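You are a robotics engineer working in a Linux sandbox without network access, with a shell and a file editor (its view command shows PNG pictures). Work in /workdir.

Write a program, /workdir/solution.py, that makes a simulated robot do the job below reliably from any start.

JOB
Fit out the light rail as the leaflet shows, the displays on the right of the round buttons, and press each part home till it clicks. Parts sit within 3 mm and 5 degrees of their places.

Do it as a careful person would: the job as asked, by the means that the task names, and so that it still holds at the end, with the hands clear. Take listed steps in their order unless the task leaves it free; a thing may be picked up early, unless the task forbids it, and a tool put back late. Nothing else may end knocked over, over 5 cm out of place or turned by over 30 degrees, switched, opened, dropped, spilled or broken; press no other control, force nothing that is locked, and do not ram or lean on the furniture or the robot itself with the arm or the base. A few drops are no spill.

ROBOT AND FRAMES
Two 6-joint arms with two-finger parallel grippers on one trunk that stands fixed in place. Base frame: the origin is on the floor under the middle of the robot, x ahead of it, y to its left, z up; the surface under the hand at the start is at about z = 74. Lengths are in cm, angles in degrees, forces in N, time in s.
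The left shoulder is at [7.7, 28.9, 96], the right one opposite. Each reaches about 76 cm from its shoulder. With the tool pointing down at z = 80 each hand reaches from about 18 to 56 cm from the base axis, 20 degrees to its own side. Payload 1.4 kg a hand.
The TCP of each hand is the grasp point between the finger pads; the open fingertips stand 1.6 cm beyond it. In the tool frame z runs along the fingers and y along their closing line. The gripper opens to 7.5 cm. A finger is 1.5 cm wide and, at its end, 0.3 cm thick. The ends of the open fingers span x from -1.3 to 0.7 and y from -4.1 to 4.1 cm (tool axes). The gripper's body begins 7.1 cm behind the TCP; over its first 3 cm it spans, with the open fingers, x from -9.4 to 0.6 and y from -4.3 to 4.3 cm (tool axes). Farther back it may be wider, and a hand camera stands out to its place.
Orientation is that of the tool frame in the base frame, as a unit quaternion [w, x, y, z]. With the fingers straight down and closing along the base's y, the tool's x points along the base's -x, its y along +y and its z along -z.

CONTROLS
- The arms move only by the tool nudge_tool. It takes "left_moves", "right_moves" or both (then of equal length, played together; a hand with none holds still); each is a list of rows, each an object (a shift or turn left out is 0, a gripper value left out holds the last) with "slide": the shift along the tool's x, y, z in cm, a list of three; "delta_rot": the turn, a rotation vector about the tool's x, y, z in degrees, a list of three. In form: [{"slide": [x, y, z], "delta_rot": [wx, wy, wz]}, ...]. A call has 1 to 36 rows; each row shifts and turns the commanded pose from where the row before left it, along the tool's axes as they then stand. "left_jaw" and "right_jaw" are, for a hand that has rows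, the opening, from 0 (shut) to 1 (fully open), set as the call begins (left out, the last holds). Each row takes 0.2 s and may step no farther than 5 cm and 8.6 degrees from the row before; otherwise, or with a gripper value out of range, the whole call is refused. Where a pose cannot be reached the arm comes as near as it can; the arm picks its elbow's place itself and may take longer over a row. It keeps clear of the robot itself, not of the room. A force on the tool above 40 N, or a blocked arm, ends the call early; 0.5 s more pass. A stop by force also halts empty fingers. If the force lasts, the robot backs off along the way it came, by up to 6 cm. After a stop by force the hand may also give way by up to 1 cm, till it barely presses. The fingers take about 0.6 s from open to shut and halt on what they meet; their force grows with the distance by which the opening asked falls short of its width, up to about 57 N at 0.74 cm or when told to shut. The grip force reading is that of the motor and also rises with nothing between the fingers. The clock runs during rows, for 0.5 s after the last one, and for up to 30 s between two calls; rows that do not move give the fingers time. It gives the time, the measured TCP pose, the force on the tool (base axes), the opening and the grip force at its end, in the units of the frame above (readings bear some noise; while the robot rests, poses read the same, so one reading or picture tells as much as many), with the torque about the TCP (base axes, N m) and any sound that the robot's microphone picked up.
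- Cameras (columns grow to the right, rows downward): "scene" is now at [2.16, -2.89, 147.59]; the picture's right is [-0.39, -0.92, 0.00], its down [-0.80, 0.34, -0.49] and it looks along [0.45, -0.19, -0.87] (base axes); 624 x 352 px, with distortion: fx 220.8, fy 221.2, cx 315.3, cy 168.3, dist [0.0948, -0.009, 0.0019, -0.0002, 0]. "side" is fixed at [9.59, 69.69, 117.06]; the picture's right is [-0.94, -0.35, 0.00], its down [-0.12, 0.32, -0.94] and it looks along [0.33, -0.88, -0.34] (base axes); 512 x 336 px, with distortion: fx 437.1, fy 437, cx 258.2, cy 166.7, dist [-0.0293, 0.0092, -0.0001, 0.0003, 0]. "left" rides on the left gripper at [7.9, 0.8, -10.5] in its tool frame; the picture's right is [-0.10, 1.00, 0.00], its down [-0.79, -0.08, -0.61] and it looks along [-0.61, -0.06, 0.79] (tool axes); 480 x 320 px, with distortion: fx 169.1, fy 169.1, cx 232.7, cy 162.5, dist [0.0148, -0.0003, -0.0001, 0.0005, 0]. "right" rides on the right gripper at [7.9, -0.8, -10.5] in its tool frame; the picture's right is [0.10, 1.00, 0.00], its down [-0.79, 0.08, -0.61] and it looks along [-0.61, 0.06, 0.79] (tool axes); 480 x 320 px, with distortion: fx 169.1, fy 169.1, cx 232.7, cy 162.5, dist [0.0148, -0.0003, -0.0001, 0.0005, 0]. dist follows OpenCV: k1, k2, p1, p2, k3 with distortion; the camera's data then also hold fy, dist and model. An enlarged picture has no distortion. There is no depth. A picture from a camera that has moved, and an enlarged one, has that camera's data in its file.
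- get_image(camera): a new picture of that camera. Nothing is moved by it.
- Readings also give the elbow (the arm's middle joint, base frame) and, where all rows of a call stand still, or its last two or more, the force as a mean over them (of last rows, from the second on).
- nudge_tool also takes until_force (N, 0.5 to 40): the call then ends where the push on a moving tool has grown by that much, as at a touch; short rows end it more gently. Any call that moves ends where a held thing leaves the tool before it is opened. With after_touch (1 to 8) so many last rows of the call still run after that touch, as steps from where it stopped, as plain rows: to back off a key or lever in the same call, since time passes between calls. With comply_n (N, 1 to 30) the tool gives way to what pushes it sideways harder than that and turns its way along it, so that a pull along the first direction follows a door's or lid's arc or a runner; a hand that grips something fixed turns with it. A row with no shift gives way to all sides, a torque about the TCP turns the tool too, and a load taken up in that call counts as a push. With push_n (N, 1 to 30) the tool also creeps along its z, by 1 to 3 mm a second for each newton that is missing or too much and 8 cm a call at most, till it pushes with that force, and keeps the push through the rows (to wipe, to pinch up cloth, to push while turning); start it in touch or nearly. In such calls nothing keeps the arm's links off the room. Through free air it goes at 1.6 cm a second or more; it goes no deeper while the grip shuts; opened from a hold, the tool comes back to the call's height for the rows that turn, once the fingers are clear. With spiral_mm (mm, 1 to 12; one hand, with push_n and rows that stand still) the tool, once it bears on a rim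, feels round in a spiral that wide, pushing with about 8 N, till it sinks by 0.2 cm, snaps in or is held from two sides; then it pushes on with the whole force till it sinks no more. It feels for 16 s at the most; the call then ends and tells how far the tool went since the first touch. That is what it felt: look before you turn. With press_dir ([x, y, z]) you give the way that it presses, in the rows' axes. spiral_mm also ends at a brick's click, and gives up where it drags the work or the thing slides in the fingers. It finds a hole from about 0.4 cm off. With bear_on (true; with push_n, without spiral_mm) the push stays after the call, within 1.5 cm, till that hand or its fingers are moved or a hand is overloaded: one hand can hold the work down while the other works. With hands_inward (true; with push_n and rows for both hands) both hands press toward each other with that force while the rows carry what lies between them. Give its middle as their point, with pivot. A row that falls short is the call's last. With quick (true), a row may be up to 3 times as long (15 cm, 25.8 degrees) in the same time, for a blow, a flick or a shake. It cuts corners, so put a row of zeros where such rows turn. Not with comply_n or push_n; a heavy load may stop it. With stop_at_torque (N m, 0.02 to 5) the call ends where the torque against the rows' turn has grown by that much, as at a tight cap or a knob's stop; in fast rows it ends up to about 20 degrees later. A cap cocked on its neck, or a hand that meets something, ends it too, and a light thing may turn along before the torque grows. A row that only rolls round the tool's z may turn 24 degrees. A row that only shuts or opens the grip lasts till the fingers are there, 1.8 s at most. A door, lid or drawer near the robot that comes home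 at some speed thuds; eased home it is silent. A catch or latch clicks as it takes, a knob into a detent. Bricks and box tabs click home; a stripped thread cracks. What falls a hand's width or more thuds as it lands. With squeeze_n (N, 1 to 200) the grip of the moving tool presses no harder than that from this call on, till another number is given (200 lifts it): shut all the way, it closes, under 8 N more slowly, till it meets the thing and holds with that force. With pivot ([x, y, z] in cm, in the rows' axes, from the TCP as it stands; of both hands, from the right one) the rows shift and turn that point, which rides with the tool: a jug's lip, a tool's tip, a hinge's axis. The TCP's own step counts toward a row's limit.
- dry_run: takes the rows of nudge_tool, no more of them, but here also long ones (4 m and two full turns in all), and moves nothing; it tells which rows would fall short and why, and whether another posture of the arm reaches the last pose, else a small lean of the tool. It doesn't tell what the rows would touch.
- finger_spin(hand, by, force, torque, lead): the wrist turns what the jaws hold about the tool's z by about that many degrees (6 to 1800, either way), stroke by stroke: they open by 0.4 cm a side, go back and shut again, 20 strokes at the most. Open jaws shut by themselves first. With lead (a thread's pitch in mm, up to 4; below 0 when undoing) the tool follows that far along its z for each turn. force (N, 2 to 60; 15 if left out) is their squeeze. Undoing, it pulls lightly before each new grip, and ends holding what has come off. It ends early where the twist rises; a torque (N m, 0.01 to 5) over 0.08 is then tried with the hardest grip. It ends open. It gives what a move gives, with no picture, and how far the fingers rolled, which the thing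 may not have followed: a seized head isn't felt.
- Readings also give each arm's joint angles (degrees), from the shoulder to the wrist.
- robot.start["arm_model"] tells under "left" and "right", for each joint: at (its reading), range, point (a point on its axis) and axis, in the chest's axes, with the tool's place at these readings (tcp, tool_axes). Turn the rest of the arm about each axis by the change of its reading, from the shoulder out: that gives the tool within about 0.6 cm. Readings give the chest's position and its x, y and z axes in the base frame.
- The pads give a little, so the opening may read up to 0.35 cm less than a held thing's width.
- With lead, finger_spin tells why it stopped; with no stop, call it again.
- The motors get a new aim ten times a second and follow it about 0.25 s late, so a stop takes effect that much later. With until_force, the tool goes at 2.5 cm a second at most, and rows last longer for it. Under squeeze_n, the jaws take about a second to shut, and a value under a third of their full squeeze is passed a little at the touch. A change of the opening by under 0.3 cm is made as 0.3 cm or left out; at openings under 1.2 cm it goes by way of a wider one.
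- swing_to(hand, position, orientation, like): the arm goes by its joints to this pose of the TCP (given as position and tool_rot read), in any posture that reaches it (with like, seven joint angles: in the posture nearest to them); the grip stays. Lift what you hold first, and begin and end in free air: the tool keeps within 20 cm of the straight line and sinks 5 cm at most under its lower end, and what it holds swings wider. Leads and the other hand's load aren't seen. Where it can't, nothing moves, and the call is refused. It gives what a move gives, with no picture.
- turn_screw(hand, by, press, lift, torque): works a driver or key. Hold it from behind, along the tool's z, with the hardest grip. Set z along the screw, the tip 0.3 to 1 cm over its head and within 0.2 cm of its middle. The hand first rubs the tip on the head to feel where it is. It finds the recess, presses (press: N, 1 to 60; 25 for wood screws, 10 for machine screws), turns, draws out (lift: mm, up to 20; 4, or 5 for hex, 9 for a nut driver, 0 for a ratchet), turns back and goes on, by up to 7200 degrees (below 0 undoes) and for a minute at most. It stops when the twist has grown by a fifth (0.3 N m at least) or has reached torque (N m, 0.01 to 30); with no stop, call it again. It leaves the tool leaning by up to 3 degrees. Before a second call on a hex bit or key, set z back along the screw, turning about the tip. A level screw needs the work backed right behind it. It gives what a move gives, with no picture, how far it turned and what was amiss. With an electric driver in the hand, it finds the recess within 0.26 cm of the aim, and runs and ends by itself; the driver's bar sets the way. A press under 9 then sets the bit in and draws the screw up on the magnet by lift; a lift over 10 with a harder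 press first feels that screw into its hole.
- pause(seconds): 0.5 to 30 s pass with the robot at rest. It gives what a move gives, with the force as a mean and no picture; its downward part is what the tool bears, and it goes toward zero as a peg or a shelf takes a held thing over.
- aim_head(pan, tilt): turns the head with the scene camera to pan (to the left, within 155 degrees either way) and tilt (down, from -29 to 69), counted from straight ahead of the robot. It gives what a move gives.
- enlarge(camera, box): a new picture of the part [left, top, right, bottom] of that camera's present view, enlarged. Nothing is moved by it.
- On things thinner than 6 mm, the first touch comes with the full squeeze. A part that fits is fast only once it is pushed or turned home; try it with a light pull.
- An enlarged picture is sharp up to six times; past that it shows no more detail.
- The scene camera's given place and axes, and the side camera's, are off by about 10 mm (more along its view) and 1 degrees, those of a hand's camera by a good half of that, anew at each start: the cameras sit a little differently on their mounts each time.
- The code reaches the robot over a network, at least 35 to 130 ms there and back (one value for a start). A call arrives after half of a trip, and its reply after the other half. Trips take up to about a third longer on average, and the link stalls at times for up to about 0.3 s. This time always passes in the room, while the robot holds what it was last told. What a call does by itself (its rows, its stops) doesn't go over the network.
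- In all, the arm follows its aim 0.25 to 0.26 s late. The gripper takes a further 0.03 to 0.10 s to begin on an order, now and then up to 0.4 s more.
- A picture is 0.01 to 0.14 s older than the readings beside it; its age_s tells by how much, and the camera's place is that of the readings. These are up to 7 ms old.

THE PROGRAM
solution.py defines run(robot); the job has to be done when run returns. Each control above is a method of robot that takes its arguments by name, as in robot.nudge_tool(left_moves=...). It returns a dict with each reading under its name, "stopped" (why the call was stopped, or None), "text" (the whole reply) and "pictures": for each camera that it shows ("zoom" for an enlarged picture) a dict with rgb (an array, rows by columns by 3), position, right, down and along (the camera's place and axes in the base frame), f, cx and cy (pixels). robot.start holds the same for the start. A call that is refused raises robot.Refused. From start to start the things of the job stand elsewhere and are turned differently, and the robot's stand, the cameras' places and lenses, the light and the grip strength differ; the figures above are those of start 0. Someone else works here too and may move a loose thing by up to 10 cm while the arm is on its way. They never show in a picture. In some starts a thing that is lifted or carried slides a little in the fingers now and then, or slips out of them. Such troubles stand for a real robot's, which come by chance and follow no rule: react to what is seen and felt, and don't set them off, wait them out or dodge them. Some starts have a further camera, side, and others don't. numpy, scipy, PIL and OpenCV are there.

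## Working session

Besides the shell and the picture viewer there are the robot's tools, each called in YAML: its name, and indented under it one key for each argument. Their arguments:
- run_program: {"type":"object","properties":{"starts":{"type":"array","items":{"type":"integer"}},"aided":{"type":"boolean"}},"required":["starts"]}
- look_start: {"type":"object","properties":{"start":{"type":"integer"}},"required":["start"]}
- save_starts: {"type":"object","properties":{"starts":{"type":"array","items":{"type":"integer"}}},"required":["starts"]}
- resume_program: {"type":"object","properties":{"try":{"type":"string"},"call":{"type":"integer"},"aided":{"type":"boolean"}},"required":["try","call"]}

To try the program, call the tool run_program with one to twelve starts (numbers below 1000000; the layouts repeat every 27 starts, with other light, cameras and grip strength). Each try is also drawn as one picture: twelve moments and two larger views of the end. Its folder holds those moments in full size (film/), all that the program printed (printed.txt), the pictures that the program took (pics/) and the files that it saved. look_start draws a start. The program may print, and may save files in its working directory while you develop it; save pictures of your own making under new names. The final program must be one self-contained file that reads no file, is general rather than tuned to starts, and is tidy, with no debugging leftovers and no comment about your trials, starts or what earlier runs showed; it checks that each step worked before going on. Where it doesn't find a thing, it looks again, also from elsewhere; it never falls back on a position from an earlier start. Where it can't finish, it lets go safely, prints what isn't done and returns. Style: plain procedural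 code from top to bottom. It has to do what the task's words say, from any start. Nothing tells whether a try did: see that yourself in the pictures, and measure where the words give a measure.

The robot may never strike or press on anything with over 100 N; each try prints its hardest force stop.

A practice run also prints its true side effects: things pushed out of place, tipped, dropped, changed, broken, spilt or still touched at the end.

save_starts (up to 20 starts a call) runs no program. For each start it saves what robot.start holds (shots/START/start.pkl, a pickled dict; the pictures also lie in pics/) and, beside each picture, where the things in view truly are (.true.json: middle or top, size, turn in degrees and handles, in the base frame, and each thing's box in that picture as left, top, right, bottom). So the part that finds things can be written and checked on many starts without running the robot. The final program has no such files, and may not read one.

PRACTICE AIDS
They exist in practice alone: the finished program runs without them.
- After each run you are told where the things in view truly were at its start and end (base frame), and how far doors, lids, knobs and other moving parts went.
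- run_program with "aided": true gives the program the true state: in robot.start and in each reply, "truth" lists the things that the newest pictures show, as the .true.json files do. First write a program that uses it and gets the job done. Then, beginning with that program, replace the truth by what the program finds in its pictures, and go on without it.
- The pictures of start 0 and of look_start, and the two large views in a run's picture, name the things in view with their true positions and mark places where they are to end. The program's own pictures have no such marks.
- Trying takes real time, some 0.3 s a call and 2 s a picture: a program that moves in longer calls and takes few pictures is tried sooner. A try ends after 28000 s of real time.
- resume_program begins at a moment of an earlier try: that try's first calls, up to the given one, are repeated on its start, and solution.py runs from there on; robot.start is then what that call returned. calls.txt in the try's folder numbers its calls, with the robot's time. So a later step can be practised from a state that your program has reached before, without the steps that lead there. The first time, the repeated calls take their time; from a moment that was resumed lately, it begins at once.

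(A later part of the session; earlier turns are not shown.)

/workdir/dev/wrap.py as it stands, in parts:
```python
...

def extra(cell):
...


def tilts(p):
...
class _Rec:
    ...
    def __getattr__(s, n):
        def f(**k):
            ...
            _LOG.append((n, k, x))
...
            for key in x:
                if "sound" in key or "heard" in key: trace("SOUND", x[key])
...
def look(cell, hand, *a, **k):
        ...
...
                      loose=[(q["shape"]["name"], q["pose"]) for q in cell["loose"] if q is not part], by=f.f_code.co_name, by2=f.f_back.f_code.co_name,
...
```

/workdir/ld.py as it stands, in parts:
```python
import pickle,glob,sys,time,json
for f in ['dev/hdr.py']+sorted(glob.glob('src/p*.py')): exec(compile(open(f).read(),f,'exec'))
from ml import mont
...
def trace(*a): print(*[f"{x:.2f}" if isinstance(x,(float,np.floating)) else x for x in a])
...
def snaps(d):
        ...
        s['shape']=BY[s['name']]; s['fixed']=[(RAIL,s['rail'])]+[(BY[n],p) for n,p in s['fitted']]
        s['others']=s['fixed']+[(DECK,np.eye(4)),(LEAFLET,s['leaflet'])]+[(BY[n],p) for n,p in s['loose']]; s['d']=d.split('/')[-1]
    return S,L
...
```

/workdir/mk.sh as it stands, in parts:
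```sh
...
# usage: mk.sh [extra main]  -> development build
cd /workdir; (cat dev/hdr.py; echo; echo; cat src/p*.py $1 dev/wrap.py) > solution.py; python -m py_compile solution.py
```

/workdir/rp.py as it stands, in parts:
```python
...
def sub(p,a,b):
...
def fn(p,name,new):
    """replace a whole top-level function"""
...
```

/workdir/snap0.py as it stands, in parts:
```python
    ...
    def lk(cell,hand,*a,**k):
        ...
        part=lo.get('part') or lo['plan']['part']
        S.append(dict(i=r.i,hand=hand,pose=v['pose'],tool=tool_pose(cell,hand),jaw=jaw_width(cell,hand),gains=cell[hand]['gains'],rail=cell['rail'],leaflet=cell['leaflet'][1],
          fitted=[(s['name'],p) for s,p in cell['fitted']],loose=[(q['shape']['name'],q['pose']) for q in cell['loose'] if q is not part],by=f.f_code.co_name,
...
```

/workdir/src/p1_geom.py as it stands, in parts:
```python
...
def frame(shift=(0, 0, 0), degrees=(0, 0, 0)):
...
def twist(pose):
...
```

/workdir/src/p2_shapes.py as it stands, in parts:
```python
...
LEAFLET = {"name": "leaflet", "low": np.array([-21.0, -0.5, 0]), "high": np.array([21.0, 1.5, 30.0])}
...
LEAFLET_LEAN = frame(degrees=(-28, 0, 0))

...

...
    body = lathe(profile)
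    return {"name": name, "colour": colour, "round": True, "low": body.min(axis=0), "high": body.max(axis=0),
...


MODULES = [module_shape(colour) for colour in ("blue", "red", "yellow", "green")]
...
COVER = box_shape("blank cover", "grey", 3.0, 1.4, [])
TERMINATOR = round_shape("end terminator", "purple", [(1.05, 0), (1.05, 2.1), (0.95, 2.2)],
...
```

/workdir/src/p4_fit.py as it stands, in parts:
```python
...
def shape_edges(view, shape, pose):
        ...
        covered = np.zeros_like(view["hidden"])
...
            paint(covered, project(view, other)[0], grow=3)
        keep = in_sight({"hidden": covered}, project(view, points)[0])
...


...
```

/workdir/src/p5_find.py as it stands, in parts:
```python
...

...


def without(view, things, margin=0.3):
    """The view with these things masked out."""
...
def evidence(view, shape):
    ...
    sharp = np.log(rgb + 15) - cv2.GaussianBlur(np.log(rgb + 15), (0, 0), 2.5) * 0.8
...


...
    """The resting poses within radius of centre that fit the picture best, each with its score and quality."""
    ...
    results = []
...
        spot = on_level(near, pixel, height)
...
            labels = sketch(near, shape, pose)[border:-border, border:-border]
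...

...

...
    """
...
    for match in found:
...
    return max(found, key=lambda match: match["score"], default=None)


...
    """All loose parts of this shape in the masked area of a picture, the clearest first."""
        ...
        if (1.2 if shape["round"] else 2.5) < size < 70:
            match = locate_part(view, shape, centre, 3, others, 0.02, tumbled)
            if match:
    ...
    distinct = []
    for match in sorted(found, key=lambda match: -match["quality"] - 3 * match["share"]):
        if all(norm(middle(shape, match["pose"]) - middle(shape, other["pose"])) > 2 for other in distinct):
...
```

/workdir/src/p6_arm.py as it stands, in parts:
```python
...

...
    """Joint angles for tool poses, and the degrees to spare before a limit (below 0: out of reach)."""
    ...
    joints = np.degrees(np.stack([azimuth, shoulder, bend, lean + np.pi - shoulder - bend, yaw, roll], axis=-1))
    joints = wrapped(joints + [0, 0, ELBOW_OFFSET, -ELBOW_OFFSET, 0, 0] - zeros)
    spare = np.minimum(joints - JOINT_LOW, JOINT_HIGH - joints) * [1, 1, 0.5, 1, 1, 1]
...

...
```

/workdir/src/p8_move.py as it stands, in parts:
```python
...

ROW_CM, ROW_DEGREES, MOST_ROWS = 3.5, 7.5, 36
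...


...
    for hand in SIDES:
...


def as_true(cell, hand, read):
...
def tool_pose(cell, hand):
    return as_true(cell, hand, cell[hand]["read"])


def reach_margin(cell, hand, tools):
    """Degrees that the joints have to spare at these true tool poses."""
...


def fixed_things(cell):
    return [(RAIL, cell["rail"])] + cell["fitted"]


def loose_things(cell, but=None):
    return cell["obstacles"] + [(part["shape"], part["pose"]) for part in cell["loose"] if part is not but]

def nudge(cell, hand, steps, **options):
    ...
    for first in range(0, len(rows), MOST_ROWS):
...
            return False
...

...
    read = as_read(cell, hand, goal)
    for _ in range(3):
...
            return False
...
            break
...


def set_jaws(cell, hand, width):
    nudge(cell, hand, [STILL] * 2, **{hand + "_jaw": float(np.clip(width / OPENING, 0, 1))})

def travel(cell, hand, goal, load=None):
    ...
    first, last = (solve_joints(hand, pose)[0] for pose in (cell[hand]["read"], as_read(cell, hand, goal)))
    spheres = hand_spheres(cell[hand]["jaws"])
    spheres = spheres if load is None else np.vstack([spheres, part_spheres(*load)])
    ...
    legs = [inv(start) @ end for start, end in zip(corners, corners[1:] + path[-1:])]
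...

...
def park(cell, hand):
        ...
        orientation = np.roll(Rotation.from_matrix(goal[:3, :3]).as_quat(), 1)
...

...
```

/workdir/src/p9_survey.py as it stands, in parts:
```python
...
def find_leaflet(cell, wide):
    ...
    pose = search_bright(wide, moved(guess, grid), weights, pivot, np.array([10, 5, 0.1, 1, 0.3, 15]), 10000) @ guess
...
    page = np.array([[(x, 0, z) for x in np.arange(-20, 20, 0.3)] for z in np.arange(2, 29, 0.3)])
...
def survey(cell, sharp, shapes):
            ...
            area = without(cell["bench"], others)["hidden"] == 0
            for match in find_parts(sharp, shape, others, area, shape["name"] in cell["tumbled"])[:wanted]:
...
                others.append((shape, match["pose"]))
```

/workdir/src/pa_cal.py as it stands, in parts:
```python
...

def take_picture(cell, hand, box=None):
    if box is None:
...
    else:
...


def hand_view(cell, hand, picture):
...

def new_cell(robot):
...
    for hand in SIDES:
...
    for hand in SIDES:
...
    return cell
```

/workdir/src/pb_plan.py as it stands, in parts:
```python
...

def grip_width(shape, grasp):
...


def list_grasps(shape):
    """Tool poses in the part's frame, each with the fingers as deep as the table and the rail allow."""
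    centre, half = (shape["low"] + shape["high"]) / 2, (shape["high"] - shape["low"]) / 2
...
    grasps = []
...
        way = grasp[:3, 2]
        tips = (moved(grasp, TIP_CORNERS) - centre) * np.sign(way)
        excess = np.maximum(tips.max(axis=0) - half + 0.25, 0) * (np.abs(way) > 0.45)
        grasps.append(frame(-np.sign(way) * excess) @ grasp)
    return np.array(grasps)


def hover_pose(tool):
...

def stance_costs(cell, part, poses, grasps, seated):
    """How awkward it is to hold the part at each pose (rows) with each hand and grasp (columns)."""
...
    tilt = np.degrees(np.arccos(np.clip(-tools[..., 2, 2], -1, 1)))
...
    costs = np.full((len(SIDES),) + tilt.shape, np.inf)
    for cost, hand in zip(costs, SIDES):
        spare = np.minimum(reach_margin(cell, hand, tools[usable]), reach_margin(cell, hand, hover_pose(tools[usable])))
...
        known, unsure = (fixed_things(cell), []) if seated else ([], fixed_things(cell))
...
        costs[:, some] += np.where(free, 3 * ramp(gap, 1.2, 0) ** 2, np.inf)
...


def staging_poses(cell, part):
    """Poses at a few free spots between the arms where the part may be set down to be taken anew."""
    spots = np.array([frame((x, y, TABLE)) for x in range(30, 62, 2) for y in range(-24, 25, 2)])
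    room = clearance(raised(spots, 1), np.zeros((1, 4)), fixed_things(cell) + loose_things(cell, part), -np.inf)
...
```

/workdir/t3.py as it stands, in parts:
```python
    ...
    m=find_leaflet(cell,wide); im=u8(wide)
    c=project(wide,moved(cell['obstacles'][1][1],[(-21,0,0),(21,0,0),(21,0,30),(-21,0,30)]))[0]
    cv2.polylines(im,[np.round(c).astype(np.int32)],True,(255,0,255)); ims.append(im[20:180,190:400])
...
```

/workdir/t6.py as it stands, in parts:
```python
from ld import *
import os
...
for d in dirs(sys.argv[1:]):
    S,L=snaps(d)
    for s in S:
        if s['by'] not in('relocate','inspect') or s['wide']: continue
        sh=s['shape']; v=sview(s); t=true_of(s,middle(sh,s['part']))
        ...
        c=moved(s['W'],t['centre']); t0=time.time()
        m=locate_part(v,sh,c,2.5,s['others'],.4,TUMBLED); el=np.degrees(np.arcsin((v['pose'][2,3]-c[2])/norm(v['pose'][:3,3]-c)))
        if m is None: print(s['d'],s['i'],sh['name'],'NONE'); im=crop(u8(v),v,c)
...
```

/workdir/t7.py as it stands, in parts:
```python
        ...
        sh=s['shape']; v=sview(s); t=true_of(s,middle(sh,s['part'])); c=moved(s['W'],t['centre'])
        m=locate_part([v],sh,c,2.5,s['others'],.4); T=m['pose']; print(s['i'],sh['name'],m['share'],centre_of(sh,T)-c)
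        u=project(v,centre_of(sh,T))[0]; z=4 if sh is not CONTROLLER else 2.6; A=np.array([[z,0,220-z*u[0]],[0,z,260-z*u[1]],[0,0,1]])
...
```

```bash
cd /workdir; python - <<'EOF'
from rp import *
# ---- shapes
fn('src/p2_shapes.py','round_shape','''
def round_shape(name, colour, profile, plug_profile):
    body = lathe(profile)
    return {"name": name, "colour": colour, "round": True, "low": body.min(axis=0), "high": body.max(axis=0),
            "marks": [], "body": body, "plug": lathe(plug_profile)}
''')
s=open('src/p2_shapes.py').read(); i=s.index('TERMINATOR = ')
open('src/p2_shapes.py','w').write(s[:i]+'''TERMINATOR = round_shape("end terminator", "purple", [(1.05, 0), (1.05, 2.1), (0.95, 2.2)],
                         [(0.73, 0), (0.73, -0.7), (0.63, -0.8)])
BEACON = round_shape("beacon", "orange", [(1.55, 0), (1.55, 2.55), (1.3, 3.25), (0.65, 3.6)],
                     [(0.92, 0), (0.92, -0.6), (0.82, -0.7)])


''')
sub('src/p2_shapes.py','LEAFLET_LEAN = ','''DECK = {"name": "robot's deck", "low": np.array([-30.0, -46, 80]), "high": np.array([17.5, 46, 90.5])}
LEAFLET_LEAN = ''')
# ---- plug outline when the underside shows
sub('src/p4_fit.py','''        if colour == "black" or eye[2] < 0:
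''','''        if (colour == "black") == (eye[2] > 0):
''')
# ---- finding: usual rest only unless tumbled
sub('src/p5_find.py','''def match_part(view, shape, centre, radius, level=TABLE):''','''def match_part(view, shape, centre, radius, rests):''')
sub('src/p5_find.py','''    for way, rest in enumerate(resting_poses(shape)):
        height = level + middle(shape, rest)[2]
        spot = on_level(near, pixel, height)
        for yaw in range(0, 1 if way and shape["round"] else 360, 12):
            pose = frame((*spot[:2], level), (0, 0, yaw)) @ rest''','''    for way, rest in enumerate(rests):
        height = TABLE + middle(shape, rest)[2]
        spot = on_level(near, pixel, height)
        for yaw in range(0, 1 if shape["round"] and abs(rest[2, 2]) > 0.9 else 360, 12):
            pose = frame((*spot[:2], TABLE), (0, 0, yaw)) @ rest''')
sub('src/p5_find.py','''    return [np.float32(map * seen) for map in [2 * share - 1 for share in shares] + edge_directions(sharp, 0.06)]''',
'''    return [np.float32(layer * seen) for layer in [2 * share - 1 for share in shares] + edge_directions(sharp, 0.06)]''')
fn('src/p5_find.py','locate_part','''
def locate_part(view, shape, centre, radius, others, slack, tumbled):
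    """Pose and edge agreement of a resting part near centre, or None.

    slack allows for an error in the camera's height; a tumbled part may rest on any of its faces.
    """
    masked, rests = without(patch(view, centre, radius + 7), others), resting_poses(shape)[:None if tumbled else 1]
    found = match_part(masked, shape, centre, radius, rests)
    if found and norm(middle(shape, found[0]["pose"]) - centre) > 0.07 * norm(view["pose"][:3, 3] - centre):
        found = match_part(masked, shape, middle(shape, found[0]["pose"]), 1, rests)
    for match in found:
        fit = fit_edges([view], [(shape, match["pose"])], frame(middle(shape, match["pose"])),
                        np.array([0.5, 0.5, slack, 1.5 * slack, 1.5 * slack, 8]), (0.4, 0.25, 0.15), others)
        match.update(pose=fit["motion"] @ match["pose"], share=fit["share"], score=match["score"] * (0.2 + fit["share"]))
    found = [match for match in found if match["quality"] > 0 and match["share"] > 0.4]
    return max(found, key=lambda match: match["score"], default=None)
''')
sub('src/p5_find.py','def find_parts(view, shape, others, area):','def find_parts(view, shape, others, area, tumbled):')
sub('src/p5_find.py','locate_part([patch(view, centre, 9), view], shape, centre, 3, others, 0.02)','locate_part(view, shape, centre, 3, others, 0.02, tumbled)')
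sub('src/p5_find.py','''-match["quality"] - match["share"]''','''-match["quality"] - 3 * match["share"]''')
sub('src/p5_find.py','def without(','''def lowest(shape, pose):
    return moved(pose, np.vstack([shape["body"], shape["plug"]]))[:, 2].min()


def without(''')
sub('src/p9_survey.py','''others, area)[:wanted]:
                cell["loose"].append({"shape": shape, "pose": match["pose"], "match": match})''','''others, area, shape["name"] in cell["tumbled"])[:wanted]:
                cell["loose"].append({"shape": shape, "pose": match["pose"], "seen by": [], "match": match})''')
# ---- arm
sub('src/p6_arm.py','def solve_joints(hand, tools):','def solve_joints(hand, tools, zeros=0):')
sub('src/p6_arm.py','-ELBOW_OFFSET, 0, 0])\n','-ELBOW_OFFSET, 0, 0] - zeros)\n')
sub('src/p6_arm.py','''    return joints, spare.min(axis=-1) - np.maximum(stretch - UPPER_ARM - FOREARM, 0)''','''    return joints, np.minimum(spare.min(axis=-1), 20 * (UPPER_ARM + FOREARM - stretch))''')
fn('src/p8_move.py','read_pose','''
def note(cell, reply):
    """Keep the readings of a reply, and whether it tells of a click."""
    cell["clicked"] |= any(sound in str(reply.get("heard")) for sound in ("snap", "click"))
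    for hand in SIDES:
        read = frame(reply[hand + "_position"])
        read[:3, :3] = Rotation.from_quat(np.roll(reply[hand + "_tool_rot"], -1)).as_matrix()
        cell[hand].update(read=read, jaws=reply[hand + "_gripper_width"])
    cell["reading"] = reply
''')
fn('src/p8_move.py','jaw_width','')
fn('src/p8_move.py','reach_margin','''
def reach_margin(cell, hand, tools):
    """Degrees that the joints have to spare at these true tool poses."""
    errors = cell[hand]["errors"]
    return solve_joints(hand, inv(stand_error(errors)) @ tools, errors[6:12])[1]
''')
sub('src/p8_move.py','''[(RAIL, cell["rail"])] + cell["fitted"]''','''[(RAIL, cell["rail"])] + cell["fitted"]''')
sub('src/p8_move.py','''def loose_things(cell, but=None):
    return [cell["leaflet"]] + [''','''def loose_things(cell, but=None):
    return cell["obstacles"] + [''')
sub('src/p9_survey.py','''cell["leaflet"] = (LEAFLET, pose)''','''cell["obstacles"] = [(DECK, np.eye(4)), (LEAFLET, pose)]''')
sub('src/p9_survey.py','''[cell["leaflet"]]''','''cell["obstacles"]''')
sub('src/p8_move.py','''        cell["reading"] = cell["robot"].nudge_tool(**{hand + "_moves": rows[first:first + MOST_ROWS]}, **options)
        if cell["reading"]["stopped"]:''','''        reply = cell["robot"].nudge_tool(**{hand + "_moves": rows[first:first + MOST_ROWS]}, **options)
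        note(cell, reply)
        if reply["stopped"]:''')
fn('src/p8_move.py','move','''
def move(cell, hand, goal, stride=1.5, tolerance=1.0):
    """Go straight to a true pose, making up for what the arm falls short. Returns whether it got there."""
    read = as_read(cell, hand, goal)
    for _ in range(3):
        if not nudge(cell, hand, straight(inv(cell[hand]["read"]) @ read, stride) + [STILL]):
            return False
        miss = norm((cell[hand]["read"] - read)[:3, 3])
        if miss < tolerance:
            break
    return miss < max(tolerance, 0.6)
''')
sub('src/p8_move.py','[np.eye(4)] * 2','[STILL] * 2')
sub('src/p8_move.py','3.5, 7.5, 36\n','3.5, 7.5, 36\nSTILL = np.eye(4)\n')
sub('src/p8_move.py','''    return nudge(cell, hand, [step for leg in legs for step in straight(leg, ROW_CM)])''','''    ran = nudge(cell, hand, [step for leg in legs for step in straight(leg, ROW_CM)] + [STILL])
    return ran and norm((tool_pose(cell, hand) - goal)[:3, 3]) < 2''')
sub('src/p8_move.py','''        cell["reading"] = cell["robot"].swing_to(hand=hand, position=goal[:3, 3].tolist(), orientation=orientation.tolist())''','''        note(cell, cell["robot"].swing_to(hand=hand, position=goal[:3, 3].tolist(), orientation=orientation.tolist()))''')
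fn('src/pa_cal.py','take_picture','''
def take_picture(cell, hand, box=None):
    if box is None:
        picture = cell["robot"].get_image(camera=hand)["pictures"][hand]
    else:
        picture = cell["robot"].enlarge(camera=hand, box=box)["pictures"]["zoom"]
    cell[hand]["read"] = camera_pose(picture) @ inv(cell[hand]["mount as read"])
    return picture
''')
fn('src/pa_cal.py','new_cell','''
def new_cell(robot):
    cell = {"robot": robot, "scene error": np.eye(4), "rail": None, "obstacles": [], "loose": [], "fitted": [],
            "tumbled": set(), "clicked": False}
    for hand in SIDES:
        cell[hand] = {"gains": np.ones(3, np.float32), "errors": ERROR_MEANS, "sightings": []}
    note(cell, robot.start)
    for hand in SIDES:
        cell[hand]["mount"] = cell[hand]["mount as read"] = inv(cell[hand]["read"]) @ camera_pose(robot.start["pictures"][hand])
    return cell
''')
import re,glob
for p in glob.glob('src/p*.py')+['dev/wrap.py']:
    s=open(p).read(); s=s.replace('read_pose(cell, hand)','cell[hand]["read"]').replace('jaw_width(cell, hand)','cell[hand]["jaws"]').replace('cell["leaflet"][1]','cell["obstacles"][1][1]'); open(p,'w').write(s)
# ---- planner
fn('src/pb_plan.py','grip_width','''
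def grip_width(shape, grasp):
    return np.abs(grasp[..., :3, 1]).round() @ np.ptp(np.vstack([shape["body"], shape["plug"]]), axis=0)
''')
fn('src/pb_plan.py','list_grasps','''
def list_grasps(shape):
    """Tool poses in the part's frame, each with the fingers as deep as the table and the rail allow."""
    centre, half = (shape["low"] + shape["high"]) / 2, (shape["high"] - shape["low"]) / 2
    closings = [frame(centre, (0, 0, yaw)) for yaw in range(0, 360, 180 if shape["round"] else 90)]
    closings += [frame(centre + [0, 0, shape["plug"][:, 2].min() / 2], (roll, 0, 0)) for roll in (-90, 90)]
    grasps = []
    for closing, tilt in product(closings, range(-180, 180, 5)):
        grasp = closing @ frame(degrees=(0, tilt, 0)) @ DOWN @ frame(-PAD)
        way = grasp[:3, 2]
        tips = (moved(grasp, TIP_CORNERS) - centre) * np.sign(way)
        excess = np.maximum(tips.max(axis=0) - half + 0.25, 0) * (np.abs(way) > 0.45)
        grasps.append(frame(-np.sign(way) * excess) @ grasp)
    return np.array(grasps)
''')
fn('src/pb_plan.py','stance_costs','''
def stance_costs(cell, part, poses, grasps, seated):
    """How awkward it is to hold the part at each pose (rows) with each hand and grasp (columns)."""
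    tools, widths = poses[:, None] @ grasps, grip_width(part["shape"], grasps)
    tilt = np.degrees(np.arccos(np.clip(-tools[..., 2, 2], -1, 1)))
    usable = (tilt < 63) & (np.abs(tools[..., 2, 1]) < 0.1)
    costs = np.full((len(SIDES),) + tilt.shape, np.inf)
    for cost, hand in zip(costs, SIDES):
        spare = np.minimum(reach_margin(cell, hand, tools[usable]), reach_margin(cell, hand, hover_pose(tools[usable])))
        cost[usable] = np.where(spare > 4, 3 * ramp(spare, 18, 4) ** 2, np.inf)
    for width in np.unique(widths[np.isfinite(costs).any(axis=(0, 1))]):
        some = np.isfinite(costs).any(axis=0) & (widths == width)
        spheres = hand_spheres(width if seated else min(width + JAW_GAP, OPENING))
        known, unsure = (fixed_things(cell), []) if seated else ([], fixed_things(cell))
        floor = TABLE if seated else lowest(part["shape"], poses[0])
        gap = np.minimum(*(clearance(stance, spheres, unsure + loose_things(cell, part), -np.inf)
                           for stance in (tools[some], hover_pose(tools[some]))))
        free = (clearance(tools[some], spheres, known, floor) > 0.12) & (gap > 0)
        costs[:, some] += np.where(free, 3 * ramp(gap, 1.2, 0) ** 2, np.inf)
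    insecure = (widths + JAW_GAP > OPENING) | (np.abs(grasps[:, 2, 1]) > 0.5)
    camera_low = tools[..., 2, 0] < 0
    return np.hstack(costs + insecure + (tilt / (np.where(camera_low, 20, 28) if seated else 50)) ** 2)
''')
sub('src/pb_plan.py','range(24, 62, 2)','range(30, 62, 2)')
sub('ld.py',"s['fixed']+[(LEAFLET","s['fixed']+[(DECK,np.eye(4)),(LEAFLET")
sub('t3.py',"cell['leaflet'][1]","cell['obstacles'][1][1]")
sub('t6.py',"locate_part([v],sh,c,2.5,s['others'],.4)","locate_part(v,sh,c,2.5,s['others'],.4,TUMBLED)")
sub('t6.py',"ims=[]\n","import os\nims=[];TUMBLED='TUMBLED' in os.environ\n")
sub('t6.py',"s['by']!='relocate'","s['by'] not in('relocate','inspect')")
EOF
cat > src/pc_do.py <<'EOF'
# ---------------------------------------------------------------- taking a part

def leaning_poses(hand, point, leans, rolls):
    """Tool poses at a point, leant outward from the arm's base and rolled."""
    facing = frame(point, (0, 0, heading(point - arm_base(hand))))
    return np.array([facing @ frame(degrees=(0, -lean, 0)) @ frame(degrees=(0, 0, roll)) @ DOWN
                     for lean, roll in product(leans, rolls)])


def inspect(cell, hand, part, like):
    """Find a loose part with a hand's camera, from steeply above and with the tool turned much like a given pose."""
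    shape, centre = part["shape"], middle(part["shape"], part["pose"])
    others, tumbled = fixed_things(cell) + loose_things(cell, part), shape["name"] in cell["tumbled"]
    tools = leaning_poses(hand, centre, range(-15, 61, 15), range(-100, 101, 20))
    tools = np.concatenate([tools @ frame(back) for back in ((-0.7, 0, -11), (3.5, 0, -9))])
    eyes = (tools @ cell[hand]["mount"])[:, :3, 3] - centre
    merit = 5 * eyes[:, 2] / norm(eyes, axis=1) + 0.3 * (tools[:, :3, :3] * like[:3, :3]).sum(axis=(1, 2))
    merit += np.minimum(reach_margin(cell, hand, tools), 6) + 5 * np.minimum(clearance(tools, hand_spheres(OPENING), others), 2)
    make_way(cell, hand)
    set_jaws(cell, hand, OPENING)
    travel(cell, hand, tools[np.argmax(merit)])
    match = locate_part(look(cell, hand, centre, 2.4), shape, centre, 3, others, 0.4, tumbled)
    if match is None or match["share"] < 0.6:
        match = locate_part(look(cell, hand), shape, centre, 12, others, 0.4, tumbled)
        if match is not None:
            centre = middle(shape, match["pose"])
            match = locate_part(look(cell, hand, centre, 2.4), shape, centre, 3, others, 0.4, tumbled)
    if match is None:
        return False
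    trace("  seen", twist(inv(part["pose"]) @ nearest_twin(shape, match["pose"], part["pose"])), match["quality"], match["share"])
    shift = norm(middle(shape, match["pose"]) - middle(shape, part["pose"]))
    part["seen by"] = [] if shift > 3 else [hand] + (part["seen by"] if shift < 0.6 else [])
    part["pose"] = match["pose"]
    return True


def holding(cell, plan):
    return abs(cell[plan["hand"]]["jaws"] + 0.1 - grip_width(plan["part"]["shape"], plan["grasp"])) < 0.4


def let_go(cell, hand):
    set_jaws(cell, hand, cell[hand]["jaws"] + JAW_GAP)
    move(cell, hand, hover_pose(tool_pose(cell, hand)))


def track_held(cell, plan, view, doubt):
    """Measure the part's pose in the fingers; only a clearly better fit is taken for a slide."""
    tool = tool_pose(cell, plan["hand"])
    things, pivot = [(plan["part"]["shape"], tool @ plan["held"])], tool @ frame(PAD)
    fit = fit_edges([view], things, pivot, doubt * np.array([1, 0.2, 1, 3, 7, 3]), (0.35, 0.2, 0.12, 0.1))
    trace("  held", twist(inv(pivot) @ fit["motion"] @ pivot), fit["share"], fit["count"])
    if fit["share"] < 0.7:
        starts = [pivot @ frame((x, 0, z), (0, pitch, 0)) @ inv(pivot)
                  for x, z, pitch in product((-0.6, 0, 0.6), (-0.3, 0.5), (-12, 0, 12))]
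        slid = max((fit_edges([view], things, pivot, np.array([1, 0.05, 1, 0.7, 12, 0.7]), (0.4, 0.25, 0.15, 0.1), start=start)
                    for start in starts), key=lambda other: other["share"])
        trace("  slid", twist(inv(pivot) @ slid["motion"] @ pivot), slid["share"], slid["count"])
        if slid["share"] > max(fit["share"] + 0.2, 0.6):
            fit = slid
    plan["held"] = inv(tool) @ fit["motion"] @ tool @ plan["held"]


def take(cell, plan):
    """Check that the part still lies as seen, grip it and lift it. Returns whether the hand holds it."""
    hand, part, grasp, source = plan["hand"], plan["part"], plan["grasp"], plan["source"]
    shape, centre = part["shape"], middle(part["shape"], source)
    make_way(cell, hand)
    if not travel(cell, hand, hover_pose(source @ grasp)):
        return False
    fit = fit_edges([look(cell, hand, centre)], [(shape, source)], frame(centre), np.array([0.2, 0.2, 0.2, 0.3, 0.3, 1.5]),
                    (0.4, 0.25, 0.15), fixed_things(cell) + loose_things(cell, part))
    trace("  check", twist(inv(frame(centre)) @ fit["motion"] @ frame(centre)), fit["share"])
    if fit["share"] > 0.55:
        source = fit["motion"] @ source
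    elif part["seen by"][:2] != [hand, hand]:
        return False
    set_jaws(cell, hand, grip_width(shape, grasp) + JAW_GAP)
    if move(cell, hand, raised(source @ grasp, 1.2) @ frame((0, 0, -1)), tolerance=0.4):
        move(cell, hand, source @ grasp, 0.7, 0.2)
        trace("  at", twist(inv(source) @ tool_pose(cell, hand) @ inv(grasp)), cell["reading"][hand + "_wrist_force"])
        set_jaws(cell, hand, 0)
    trace("  shut", cell[hand]["jaws"])
    if not holding(cell, plan):
        let_go(cell, hand)
        return False
    offset = (inv(tool_pose(cell, hand)) @ source @ grasp)[:3, 3]
    plan["held"] = frame(offset * [1, 0, 1]) @ inv(grasp)
    move(cell, hand, raised(source @ grasp, 1.5), 0.7)
    move(cell, hand, hover_pose(source @ grasp))
    if holding(cell, plan):
        track_held(cell, plan, look(cell, hand, middle(shape, tool_pose(cell, hand) @ plan["held"])), 0.25)
    return holding(cell, plan)


def set_down(cell, plan, target):
    """Stand the held part on the table. Returns whether it stayed in the fingers till then."""
    hand, part = plan["hand"], plan["part"]
    travel(cell, hand, hover_pose(target @ inv(plan["held"])), (part["shape"], plan["held"]))
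    if not holding(cell, plan):
        return False
    track_held(cell, plan, look(cell, hand, middle(part["shape"], tool_pose(cell, hand) @ plan["held"])), 0.1)
    goal = target @ inv(plan["held"])
    move(cell, hand, raised(goal, 0.8))
    move(cell, hand, raised(goal, -0.15), 0.3)
    trace("  down", twist(inv(target) @ tool_pose(cell, hand) @ plan["held"]), cell["reading"][hand + "_wrist_force"])
    let_go(cell, hand)
    part["pose"] = target
    return True


def push(cell, hand, force, steps=(STILL,) * 8, **options):
    """Press straight down with a force."""
    nudge(cell, hand, steps, push_n=force, press_dir=(-tool_pose(cell, hand)[2, :3]).tolist(), **options)


def fingertip_pose(cell, hand, point, others):
    """The handiest pose of the shut hand that has its lowest tip at a point, and its merit."""
    tools = leaning_poses(hand, point, range(0, 71, 5), range(-105, 106, 15))
    tools = np.array([tool @ frame((0.3 + 0.8 * np.clip(8 * tool[2, 0], -1, 1), 0, -1.5)) for tool in tools])
    spare = np.minimum(reach_margin(cell, hand, tools), reach_margin(cell, hand, raised(tools, 1.5)))
    merit = 0.1 * np.minimum(spare, 12) + 2 * np.minimum(clearance(tools, hand_spheres(0), others), 0.8) - tools[:, 2, 2]
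    return tools[np.argmax(merit)], merit.max()


def drag(cell, hand, part):
    """Draw a part that can't be gripped where it lies toward the arm and into the open, with a fingertip on its top."""
    shape, others = part["shape"], fixed_things(cell) + loose_things(cell, part)
    centre = middle(shape, part["pose"])
    ways = lathe([(1, 0)])
    inward = (arm_base(hand) - centre) / norm(arm_base(hand) - centre)
    room = np.min([clearance(np.array([frame(length * way) for way in ways]), part_spheres(shape, part["pose"]), others, -np.inf)
                   for length in (2, 4, 6)], axis=0)
    way = ways[np.argmax(np.minimum(room, 2) + 2 * ways @ inward)]
    point = np.r_[(centre - 0.4 * shape["high"][:2].min() * way)[:2], moved(part["pose"], shape["body"])[:, 2].max()]
    tool, merit = fingertip_pose(cell, hand, point, others)
    trace("  drag", way, merit, solve_joints(hand, tool))
    set_jaws(cell, hand, 0)
    if travel(cell, hand, hover_pose(tool)) and move(cell, hand, raised(tool, 0.8), tolerance=0.3):
        push(cell, hand, 2)
        push(cell, hand, 2, straight(inv(tool) @ frame(6 * way) @ tool, 0.5))
    move(cell, hand, hover_pose(tool_pose(cell, hand)))


# ---------------------------------------------------------------- fitting a part

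def sight_seat(cell, plan, doubt):
    """Measure the held part and its seat in the same pictures. Returns the part's offset from home."""
    hand, shape, seat = plan["hand"], plan["part"]["shape"], plan["target"]
    views = [look(cell, hand), look(cell, hand, moved(seat, (0, 0, 1)))]
    track_held(cell, plan, views[1], 0.06)
    pose = tool_pose(cell, hand) @ plan["held"]
    things = [(other, plan["seen"] @ inv(seat) @ place) for other, place in fixed_things(cell)]
    fit = fit_edges(views, things, plan["seen"], doubt * np.array([1, 1, 1, 2, 2, 2]), (doubt + 0.15, 0.25, 0.15, 0.1),
                    [(shape, pose), (shape, pose @ frame((0, 0, -PLUG)))] + loose_things(cell, plan["part"]))
    plan["seen"] = fit["motion"] @ plan["seen"]
    trace("  rail", twist(inv(seat) @ plan["seen"]), fit["share"], fit["count"], "off", twist(inv(plan["seen"]) @ pose))
    return twist(inv(plan["seen"]) @ pose)


def line_up(cell, plan):
    """Bring the held part just above its seat by eye. Returns whether it is there."""
    hand, plan["seen"] = plan["hand"], plan["target"]
    hover = hover_pose(raised(plan["target"], 1) @ inv(plan["held"]))
    if not (travel(cell, hand, hover, (plan["part"]["shape"], plan["held"])) and holding(cell, plan)):
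        return False
    sight_seat(cell, plan, 0.4)
    for height in (2.3, PLUG + 0.5, PLUG + 0.4, PLUG + 0.4):
        if not (move(cell, hand, raised(plan["seen"], height) @ inv(plan["held"]), 1) and holding(cell, plan)):
            return False
        offset = sight_seat(cell, plan, 0.08)
        if offset[2] < PLUG + 0.7 and norm(offset[:2]) < 0.1:
            break
    return True


def insert(cell, plan):
    """Push the held part into its seat. Returns whether it went in; cell["clicked"] tells if it is home."""
    for _ in range(3):
        if not line_up(cell, plan):
            return False
        cell["clicked"] = False
        for force, options in ((16, {}), (26, {"spiral_mm": 6}), (30, {})):
            push(cell, plan["hand"], force, **options)
            trace("  pushed", force, twist(inv(plan["seen"]) @ tool_pose(cell, plan["hand"]) @ plan["held"]), cell["reading"][plan["hand"] + "_wrist_force"], extra(cell))
            if cell["clicked"]:
                return True
        if not holding(cell, plan):
            return False
        if sight_seat(cell, plan, 0.15)[2] < 0.5:
            return True
        move(cell, plan["hand"], raised(tool_pose(cell, plan["hand"]), 2), 0.7)
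    return False


def press_home(cell, hand, shape, seat):
    """Press on a part that sits in its seat with the shut fingertips, clear of its button, till it clicks."""
    point = moved(seat, (1.0 if shape["marks"] else 0, 0, shape["high"][2]))
    tool, _ = fingertip_pose(cell, hand, point, fixed_things(cell)[:-1] + loose_things(cell))
    move(cell, hand, hover_pose(tool_pose(cell, hand)))
    set_jaws(cell, hand, 0)
    if travel(cell, hand, hover_pose(tool)) and move(cell, hand, raised(tool, 1.2), tolerance=0.25):
        for force in (22, 30, 30):
            if not cell["clicked"]:
                push(cell, hand, force)
                trace("  pressed", force, (tool_pose(cell, hand) - tool)[:3, 3], cell["reading"][hand + "_wrist_force"])
    move(cell, hand, hover_pose(tool))


def look_over(cell):
    """Park both hands and survey the bench anew."""
    for hand in SIDES:
        park(cell, hand)
    survey(cell, scene_views(cell)[1], [shape for shape, _ in cell["open seats"]])
    trace("SURVEY", [(p["shape"]["name"], twist(p["pose"]).round().tolist()) for p in cell["loose"] if p["shape"]["name"] in cell["tumbled"]])


def fill_seat(cell, shape, seat):
    """Bring a part of this shape to the seat and press it home. Returns whether it is in."""
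    for _ in range(12):
        plans = [plan_transfer(cell, part, seat) for part in cell["loose"] if part["shape"] is shape]
        if not plans:
            return False
        plan = min(plans, key=lambda option: option["cost"])
        part = plan["part"]
        hand = plan["hand"] if np.isfinite(plan["cost"]) else "left" if part["pose"][1, 3] > 0 else "right"
        if not inspect(cell, hand, part, plan["source"] @ plan["grasp"]):
            look_over(cell)
            continue
        plan = plan_transfer(cell, part, seat)
        trace(shape["name"], plan["hand"], plan["cost"], plan["final"], tilts(plan), plan["source"][:2, 3], plan["target"][:2, 3])
        if np.isinf(plan["cost"]):
            drag(cell, hand, part)
            continue
        if part["seen by"][:1] != [plan["hand"]]:
            continue
        if take(cell, plan):
            if plan["final"] and insert(cell, plan):
                let_go(cell, hand)
                cell["loose"] = [other for other in cell["loose"] if other is not part]
                cell["fitted"].append((shape, seat))
                if not cell["clicked"]:
                    press_home(cell, hand, shape, plan["seen"])
                trace("DONE", shape["name"], cell["clicked"])
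                return True
            if holding(cell, plan) and set_down(cell, plan, plan["source" if plan["final"] else "target"]):
                continue
        if "held" in plan:
            trace("LOST")
            cell["tumbled"].add(shape["name"])
            let_go(cell, hand)
            look_over(cell)
    return False


def run(robot):
    cell = new_cell(robot)
    for hand in SIDES:
        park(cell, hand)
    robot.aim_head(pan=-5, tilt=55)
    wide, sharp = scene_views(cell)
    find_rail(cell, wide, sharp)
    cell["open seats"] = list_seats(cell, find_leaflet(cell, wide))
    survey(cell, sharp, [shape for shape, _ in cell["open seats"]])
    for hand in SIDES:
        trace(calibrate(cell, hand), cell[hand]["errors"])
    for shape, seat in cell["open seats"]:
        if fill_seat(cell, shape, seat):
            cell["open seats"] = [other for other in cell["open seats"] if other[1] is not seat]
    for hand in SIDES:
        park(cell, hand)
    trace("OPEN", [shape["name"] for shape, _ in cell["open seats"]])
EOF
python - <<'EOF'
from rp import *
fn('dev/wrap.py','extra','''
def extra(cell):
    return " / ".join(l.split(":", 1)[1][:90] for l in cell["reading"]["text"].splitlines() if "first touch" in l or l.startswith("t:"))
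''')
sub('dev/wrap.py','''trace("STOP", n, x["stopped"])''','''trace("STOP", x["stopped"][8:130].replace("; the commanded pose is now the measured one", ""))
            if "out of reach" in x["text"]: trace("REACH", x["text"].split("can:")[1].split("\\n")[0][:110])''')
EOF
./mk.sh; (OMP_NUM_THREADS=1 python t3.py 'runs/007_*' & OMP_NUM_THREADS=1 python t4.py 'runs/007_*' > o1.txt; wait); cat o1.txt
```

```text
runs/007_start11 5.4 (10, array([ 0.,  0., -0.]), [])
runs/007_start12 5.4 (11, array([ 1.6, -0.5, -0. ]), [])
runs/007_start3 7.5 (11, array([ 0.9, -1.2, -0. ]), ['end terminator [-0.1 -0.   0.1] yaw 90 tilt -0 q 0.63 s 0.88'])
runs/007_start5 6.4 (11, array([ 0.9,  1.7, -0. ]), [])
runs/007_start6 6.8 (11, array([-0.7,  0.2, -0. ]), ['blank cover [15. 28.  0.] yaw 75 tilt 0 q 0.06 s 0.78'])
runs/007_start7 5.9 (11, array([ 0.8, -0.3, -0. ]), ['end terminator [0.8 0.3 0.1] yaw 85 tilt 0 q 0.74 s 0.85'])
runs/007_start8 7.4 (11, array([-1.1, -0.3, -0. ]), [])
runs/007_start9 6.3 (11, array([-0.4, -0.1, -0. ]), [])Traceback (most recent call last):
  File "/workdir/t4.py", line 10, in <module>
    p=min([plan_transfer(cell,q,seat) for q in cell['loose'] if q['shape'] is shape],key=lambda p:p['cost'])
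ValueError: min() iterable argument is empty
```

```bash
cd /workdir && ls && wc -l src/*.py && cat mk.sh && cat dev/hdr.py dev/wrap.py && cat rp.py
```

```text
__pycache__
c1.py
dev
g1.py
g2.py
h1.py
h2.py
h3.py
h4.py
h5.py
h6.py
h7.py
k.py
ld.py
mk.sh
ml.py
mo.py
mont.py
o1.txt
o2.txt
pics
pv.py
rp.py
runs
shots
snap0.py
solution.py
src
start0
t1.py
t2.py
t3.py
t4.py
t5.py
t6.py
t7.py
t8.py
tr.py
v
   61 src/p1_geom.py
   47 src/p2_shapes.py
  147 src/p3_pic.py
  130 src/p4_fit.py
  167 src/p5_find.py
   74 src/p6_arm.py
   72 src/p7_hand.py
  125 src/p8_move.py
   86 src/p9_survey.py
   94 src/pa_cal.py
   98 src/pb_plan.py
  271 src/pc_do.py
 1372 total
#!/bin/bash
# usage: mk.sh [extra main]  -> development build
cd /workdir; (cat dev/hdr.py; echo; echo; cat src/p*.py $1 dev/wrap.py) > solution.py; python -m py_compile solution.py
from itertools import accumulate, product

import cv2
import numpy as np
from numpy.linalg import inv, norm
from scipy.optimize import least_squares
from scipy.spatial.transform import Rotation


import pickle as _pk, sys as _sys, time as _time, traceback as _tb, zlib as _zl
np.set_printoptions(precision=2, suppress=True, linewidth=200)
_LOG = []
_OUT = []


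def trace(*a):
    _OUT.append(f"[{len(_LOG)}] " + " ".join(f"{x:.2f}" if isinstance(x, (float, np.floating)) else str(x) for x in a))


def extra(cell):
    return " / ".join(l.split(":", 1)[1][:90] for l in cell["reading"]["text"].splitlines() if "first touch" in l or l.startswith("t:"))


def tilts(p):
    return [round(np.degrees(np.arcsin(np.clip((p[k] @ p["grasp"])[2, 0], -1, 1)))) for k in ("source", "target")]


class _Rec:
    def __init__(s, r):
        s._r = r; s.start = r.start; s.Refused = r.Refused

    def __getattr__(s, n):
        def f(**k):
            try:
                x = getattr(s._r, n)(**k)
            except s._r.Refused as e:
                _LOG.append((n, k, str(e))); trace("REFUSED", n, e); raise
            _LOG.append((n, k, x))
            if x.get("stopped"): trace("STOP", x["stopped"][8:130].replace("; the commanded pose is now the measured one", ""))
            if "out of reach" in x["text"]: trace("REACH", x["text"].split("can:")[1].split("\n")[0][:110])
            for key in x:
                if "sound" in key or "heard" in key: trace("SOUND", x[key])
            return x
        return f


_run = run


def run(robot):
    t0 = _time.process_time()
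    try:
        _run(_Rec(robot))
    except Exception:
        _OUT.append(_tb.format_exc()); print(_tb.format_exc()[-600:])
    trace("cpu", _time.process_time() - t0)
    open("out.txt", "w").write("\n".join(_OUT) + "\n")
    _pk.dump((robot.start, _LOG), open("log.pkl", "wb"))
    _pk.dump(_SNAP, open("snap.pkl", "wb"))


_SNAP = []
_look = look


def look(cell, hand, *a, **k):
    v = _look(cell, hand, *a, **k); f = _sys._getframe(1); lo = {}
    g = f
    while g is not None and g.f_code.co_name != "run":
        lo = {**g.f_locals, **lo}; g = g.f_back
    part = lo.get("part") or lo.get("plan", {}).get("part")
    if part:
        _SNAP.append(dict(i=len(_LOG), hand=hand, pose=v["pose"], tool=tool_pose(cell, hand), jaw=cell[hand]["jaws"], gains=cell[hand]["gains"],
                      rail=cell["rail"], leaflet=cell["obstacles"][1][1], fitted=[(s["name"], p) for s, p in cell["fitted"]],
                      loose=[(q["shape"]["name"], q["pose"]) for q in cell["loose"] if q is not part], by=f.f_code.co_name, by2=f.f_back.f_code.co_name,
                      name=part["shape"]["name"], part=part["pose"], **{n: lo.get(n) for n in ("held", "seat", "seen")}))
    return v
import re
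def sub(p,a,b):
    p='/workdir/'+p; s=open(p).read(); assert s.count(a)==1,(p,a,s.count(a)); open(p,'w').write(s.replace(a,b))
def fn(p,name,new):
    """replace a whole top-level function"""
    p='/workdir/'+p; s=open(p).read(); i=s.index('def '+name+'('); m=re.search(r'\n\n\n',s[i:]); j=i+m.end() if m else len(s)
    open(p,'w').write(s[:i]+(new.strip('\n')+'\n\n\n' if new.strip() else '')+s[j:])
```

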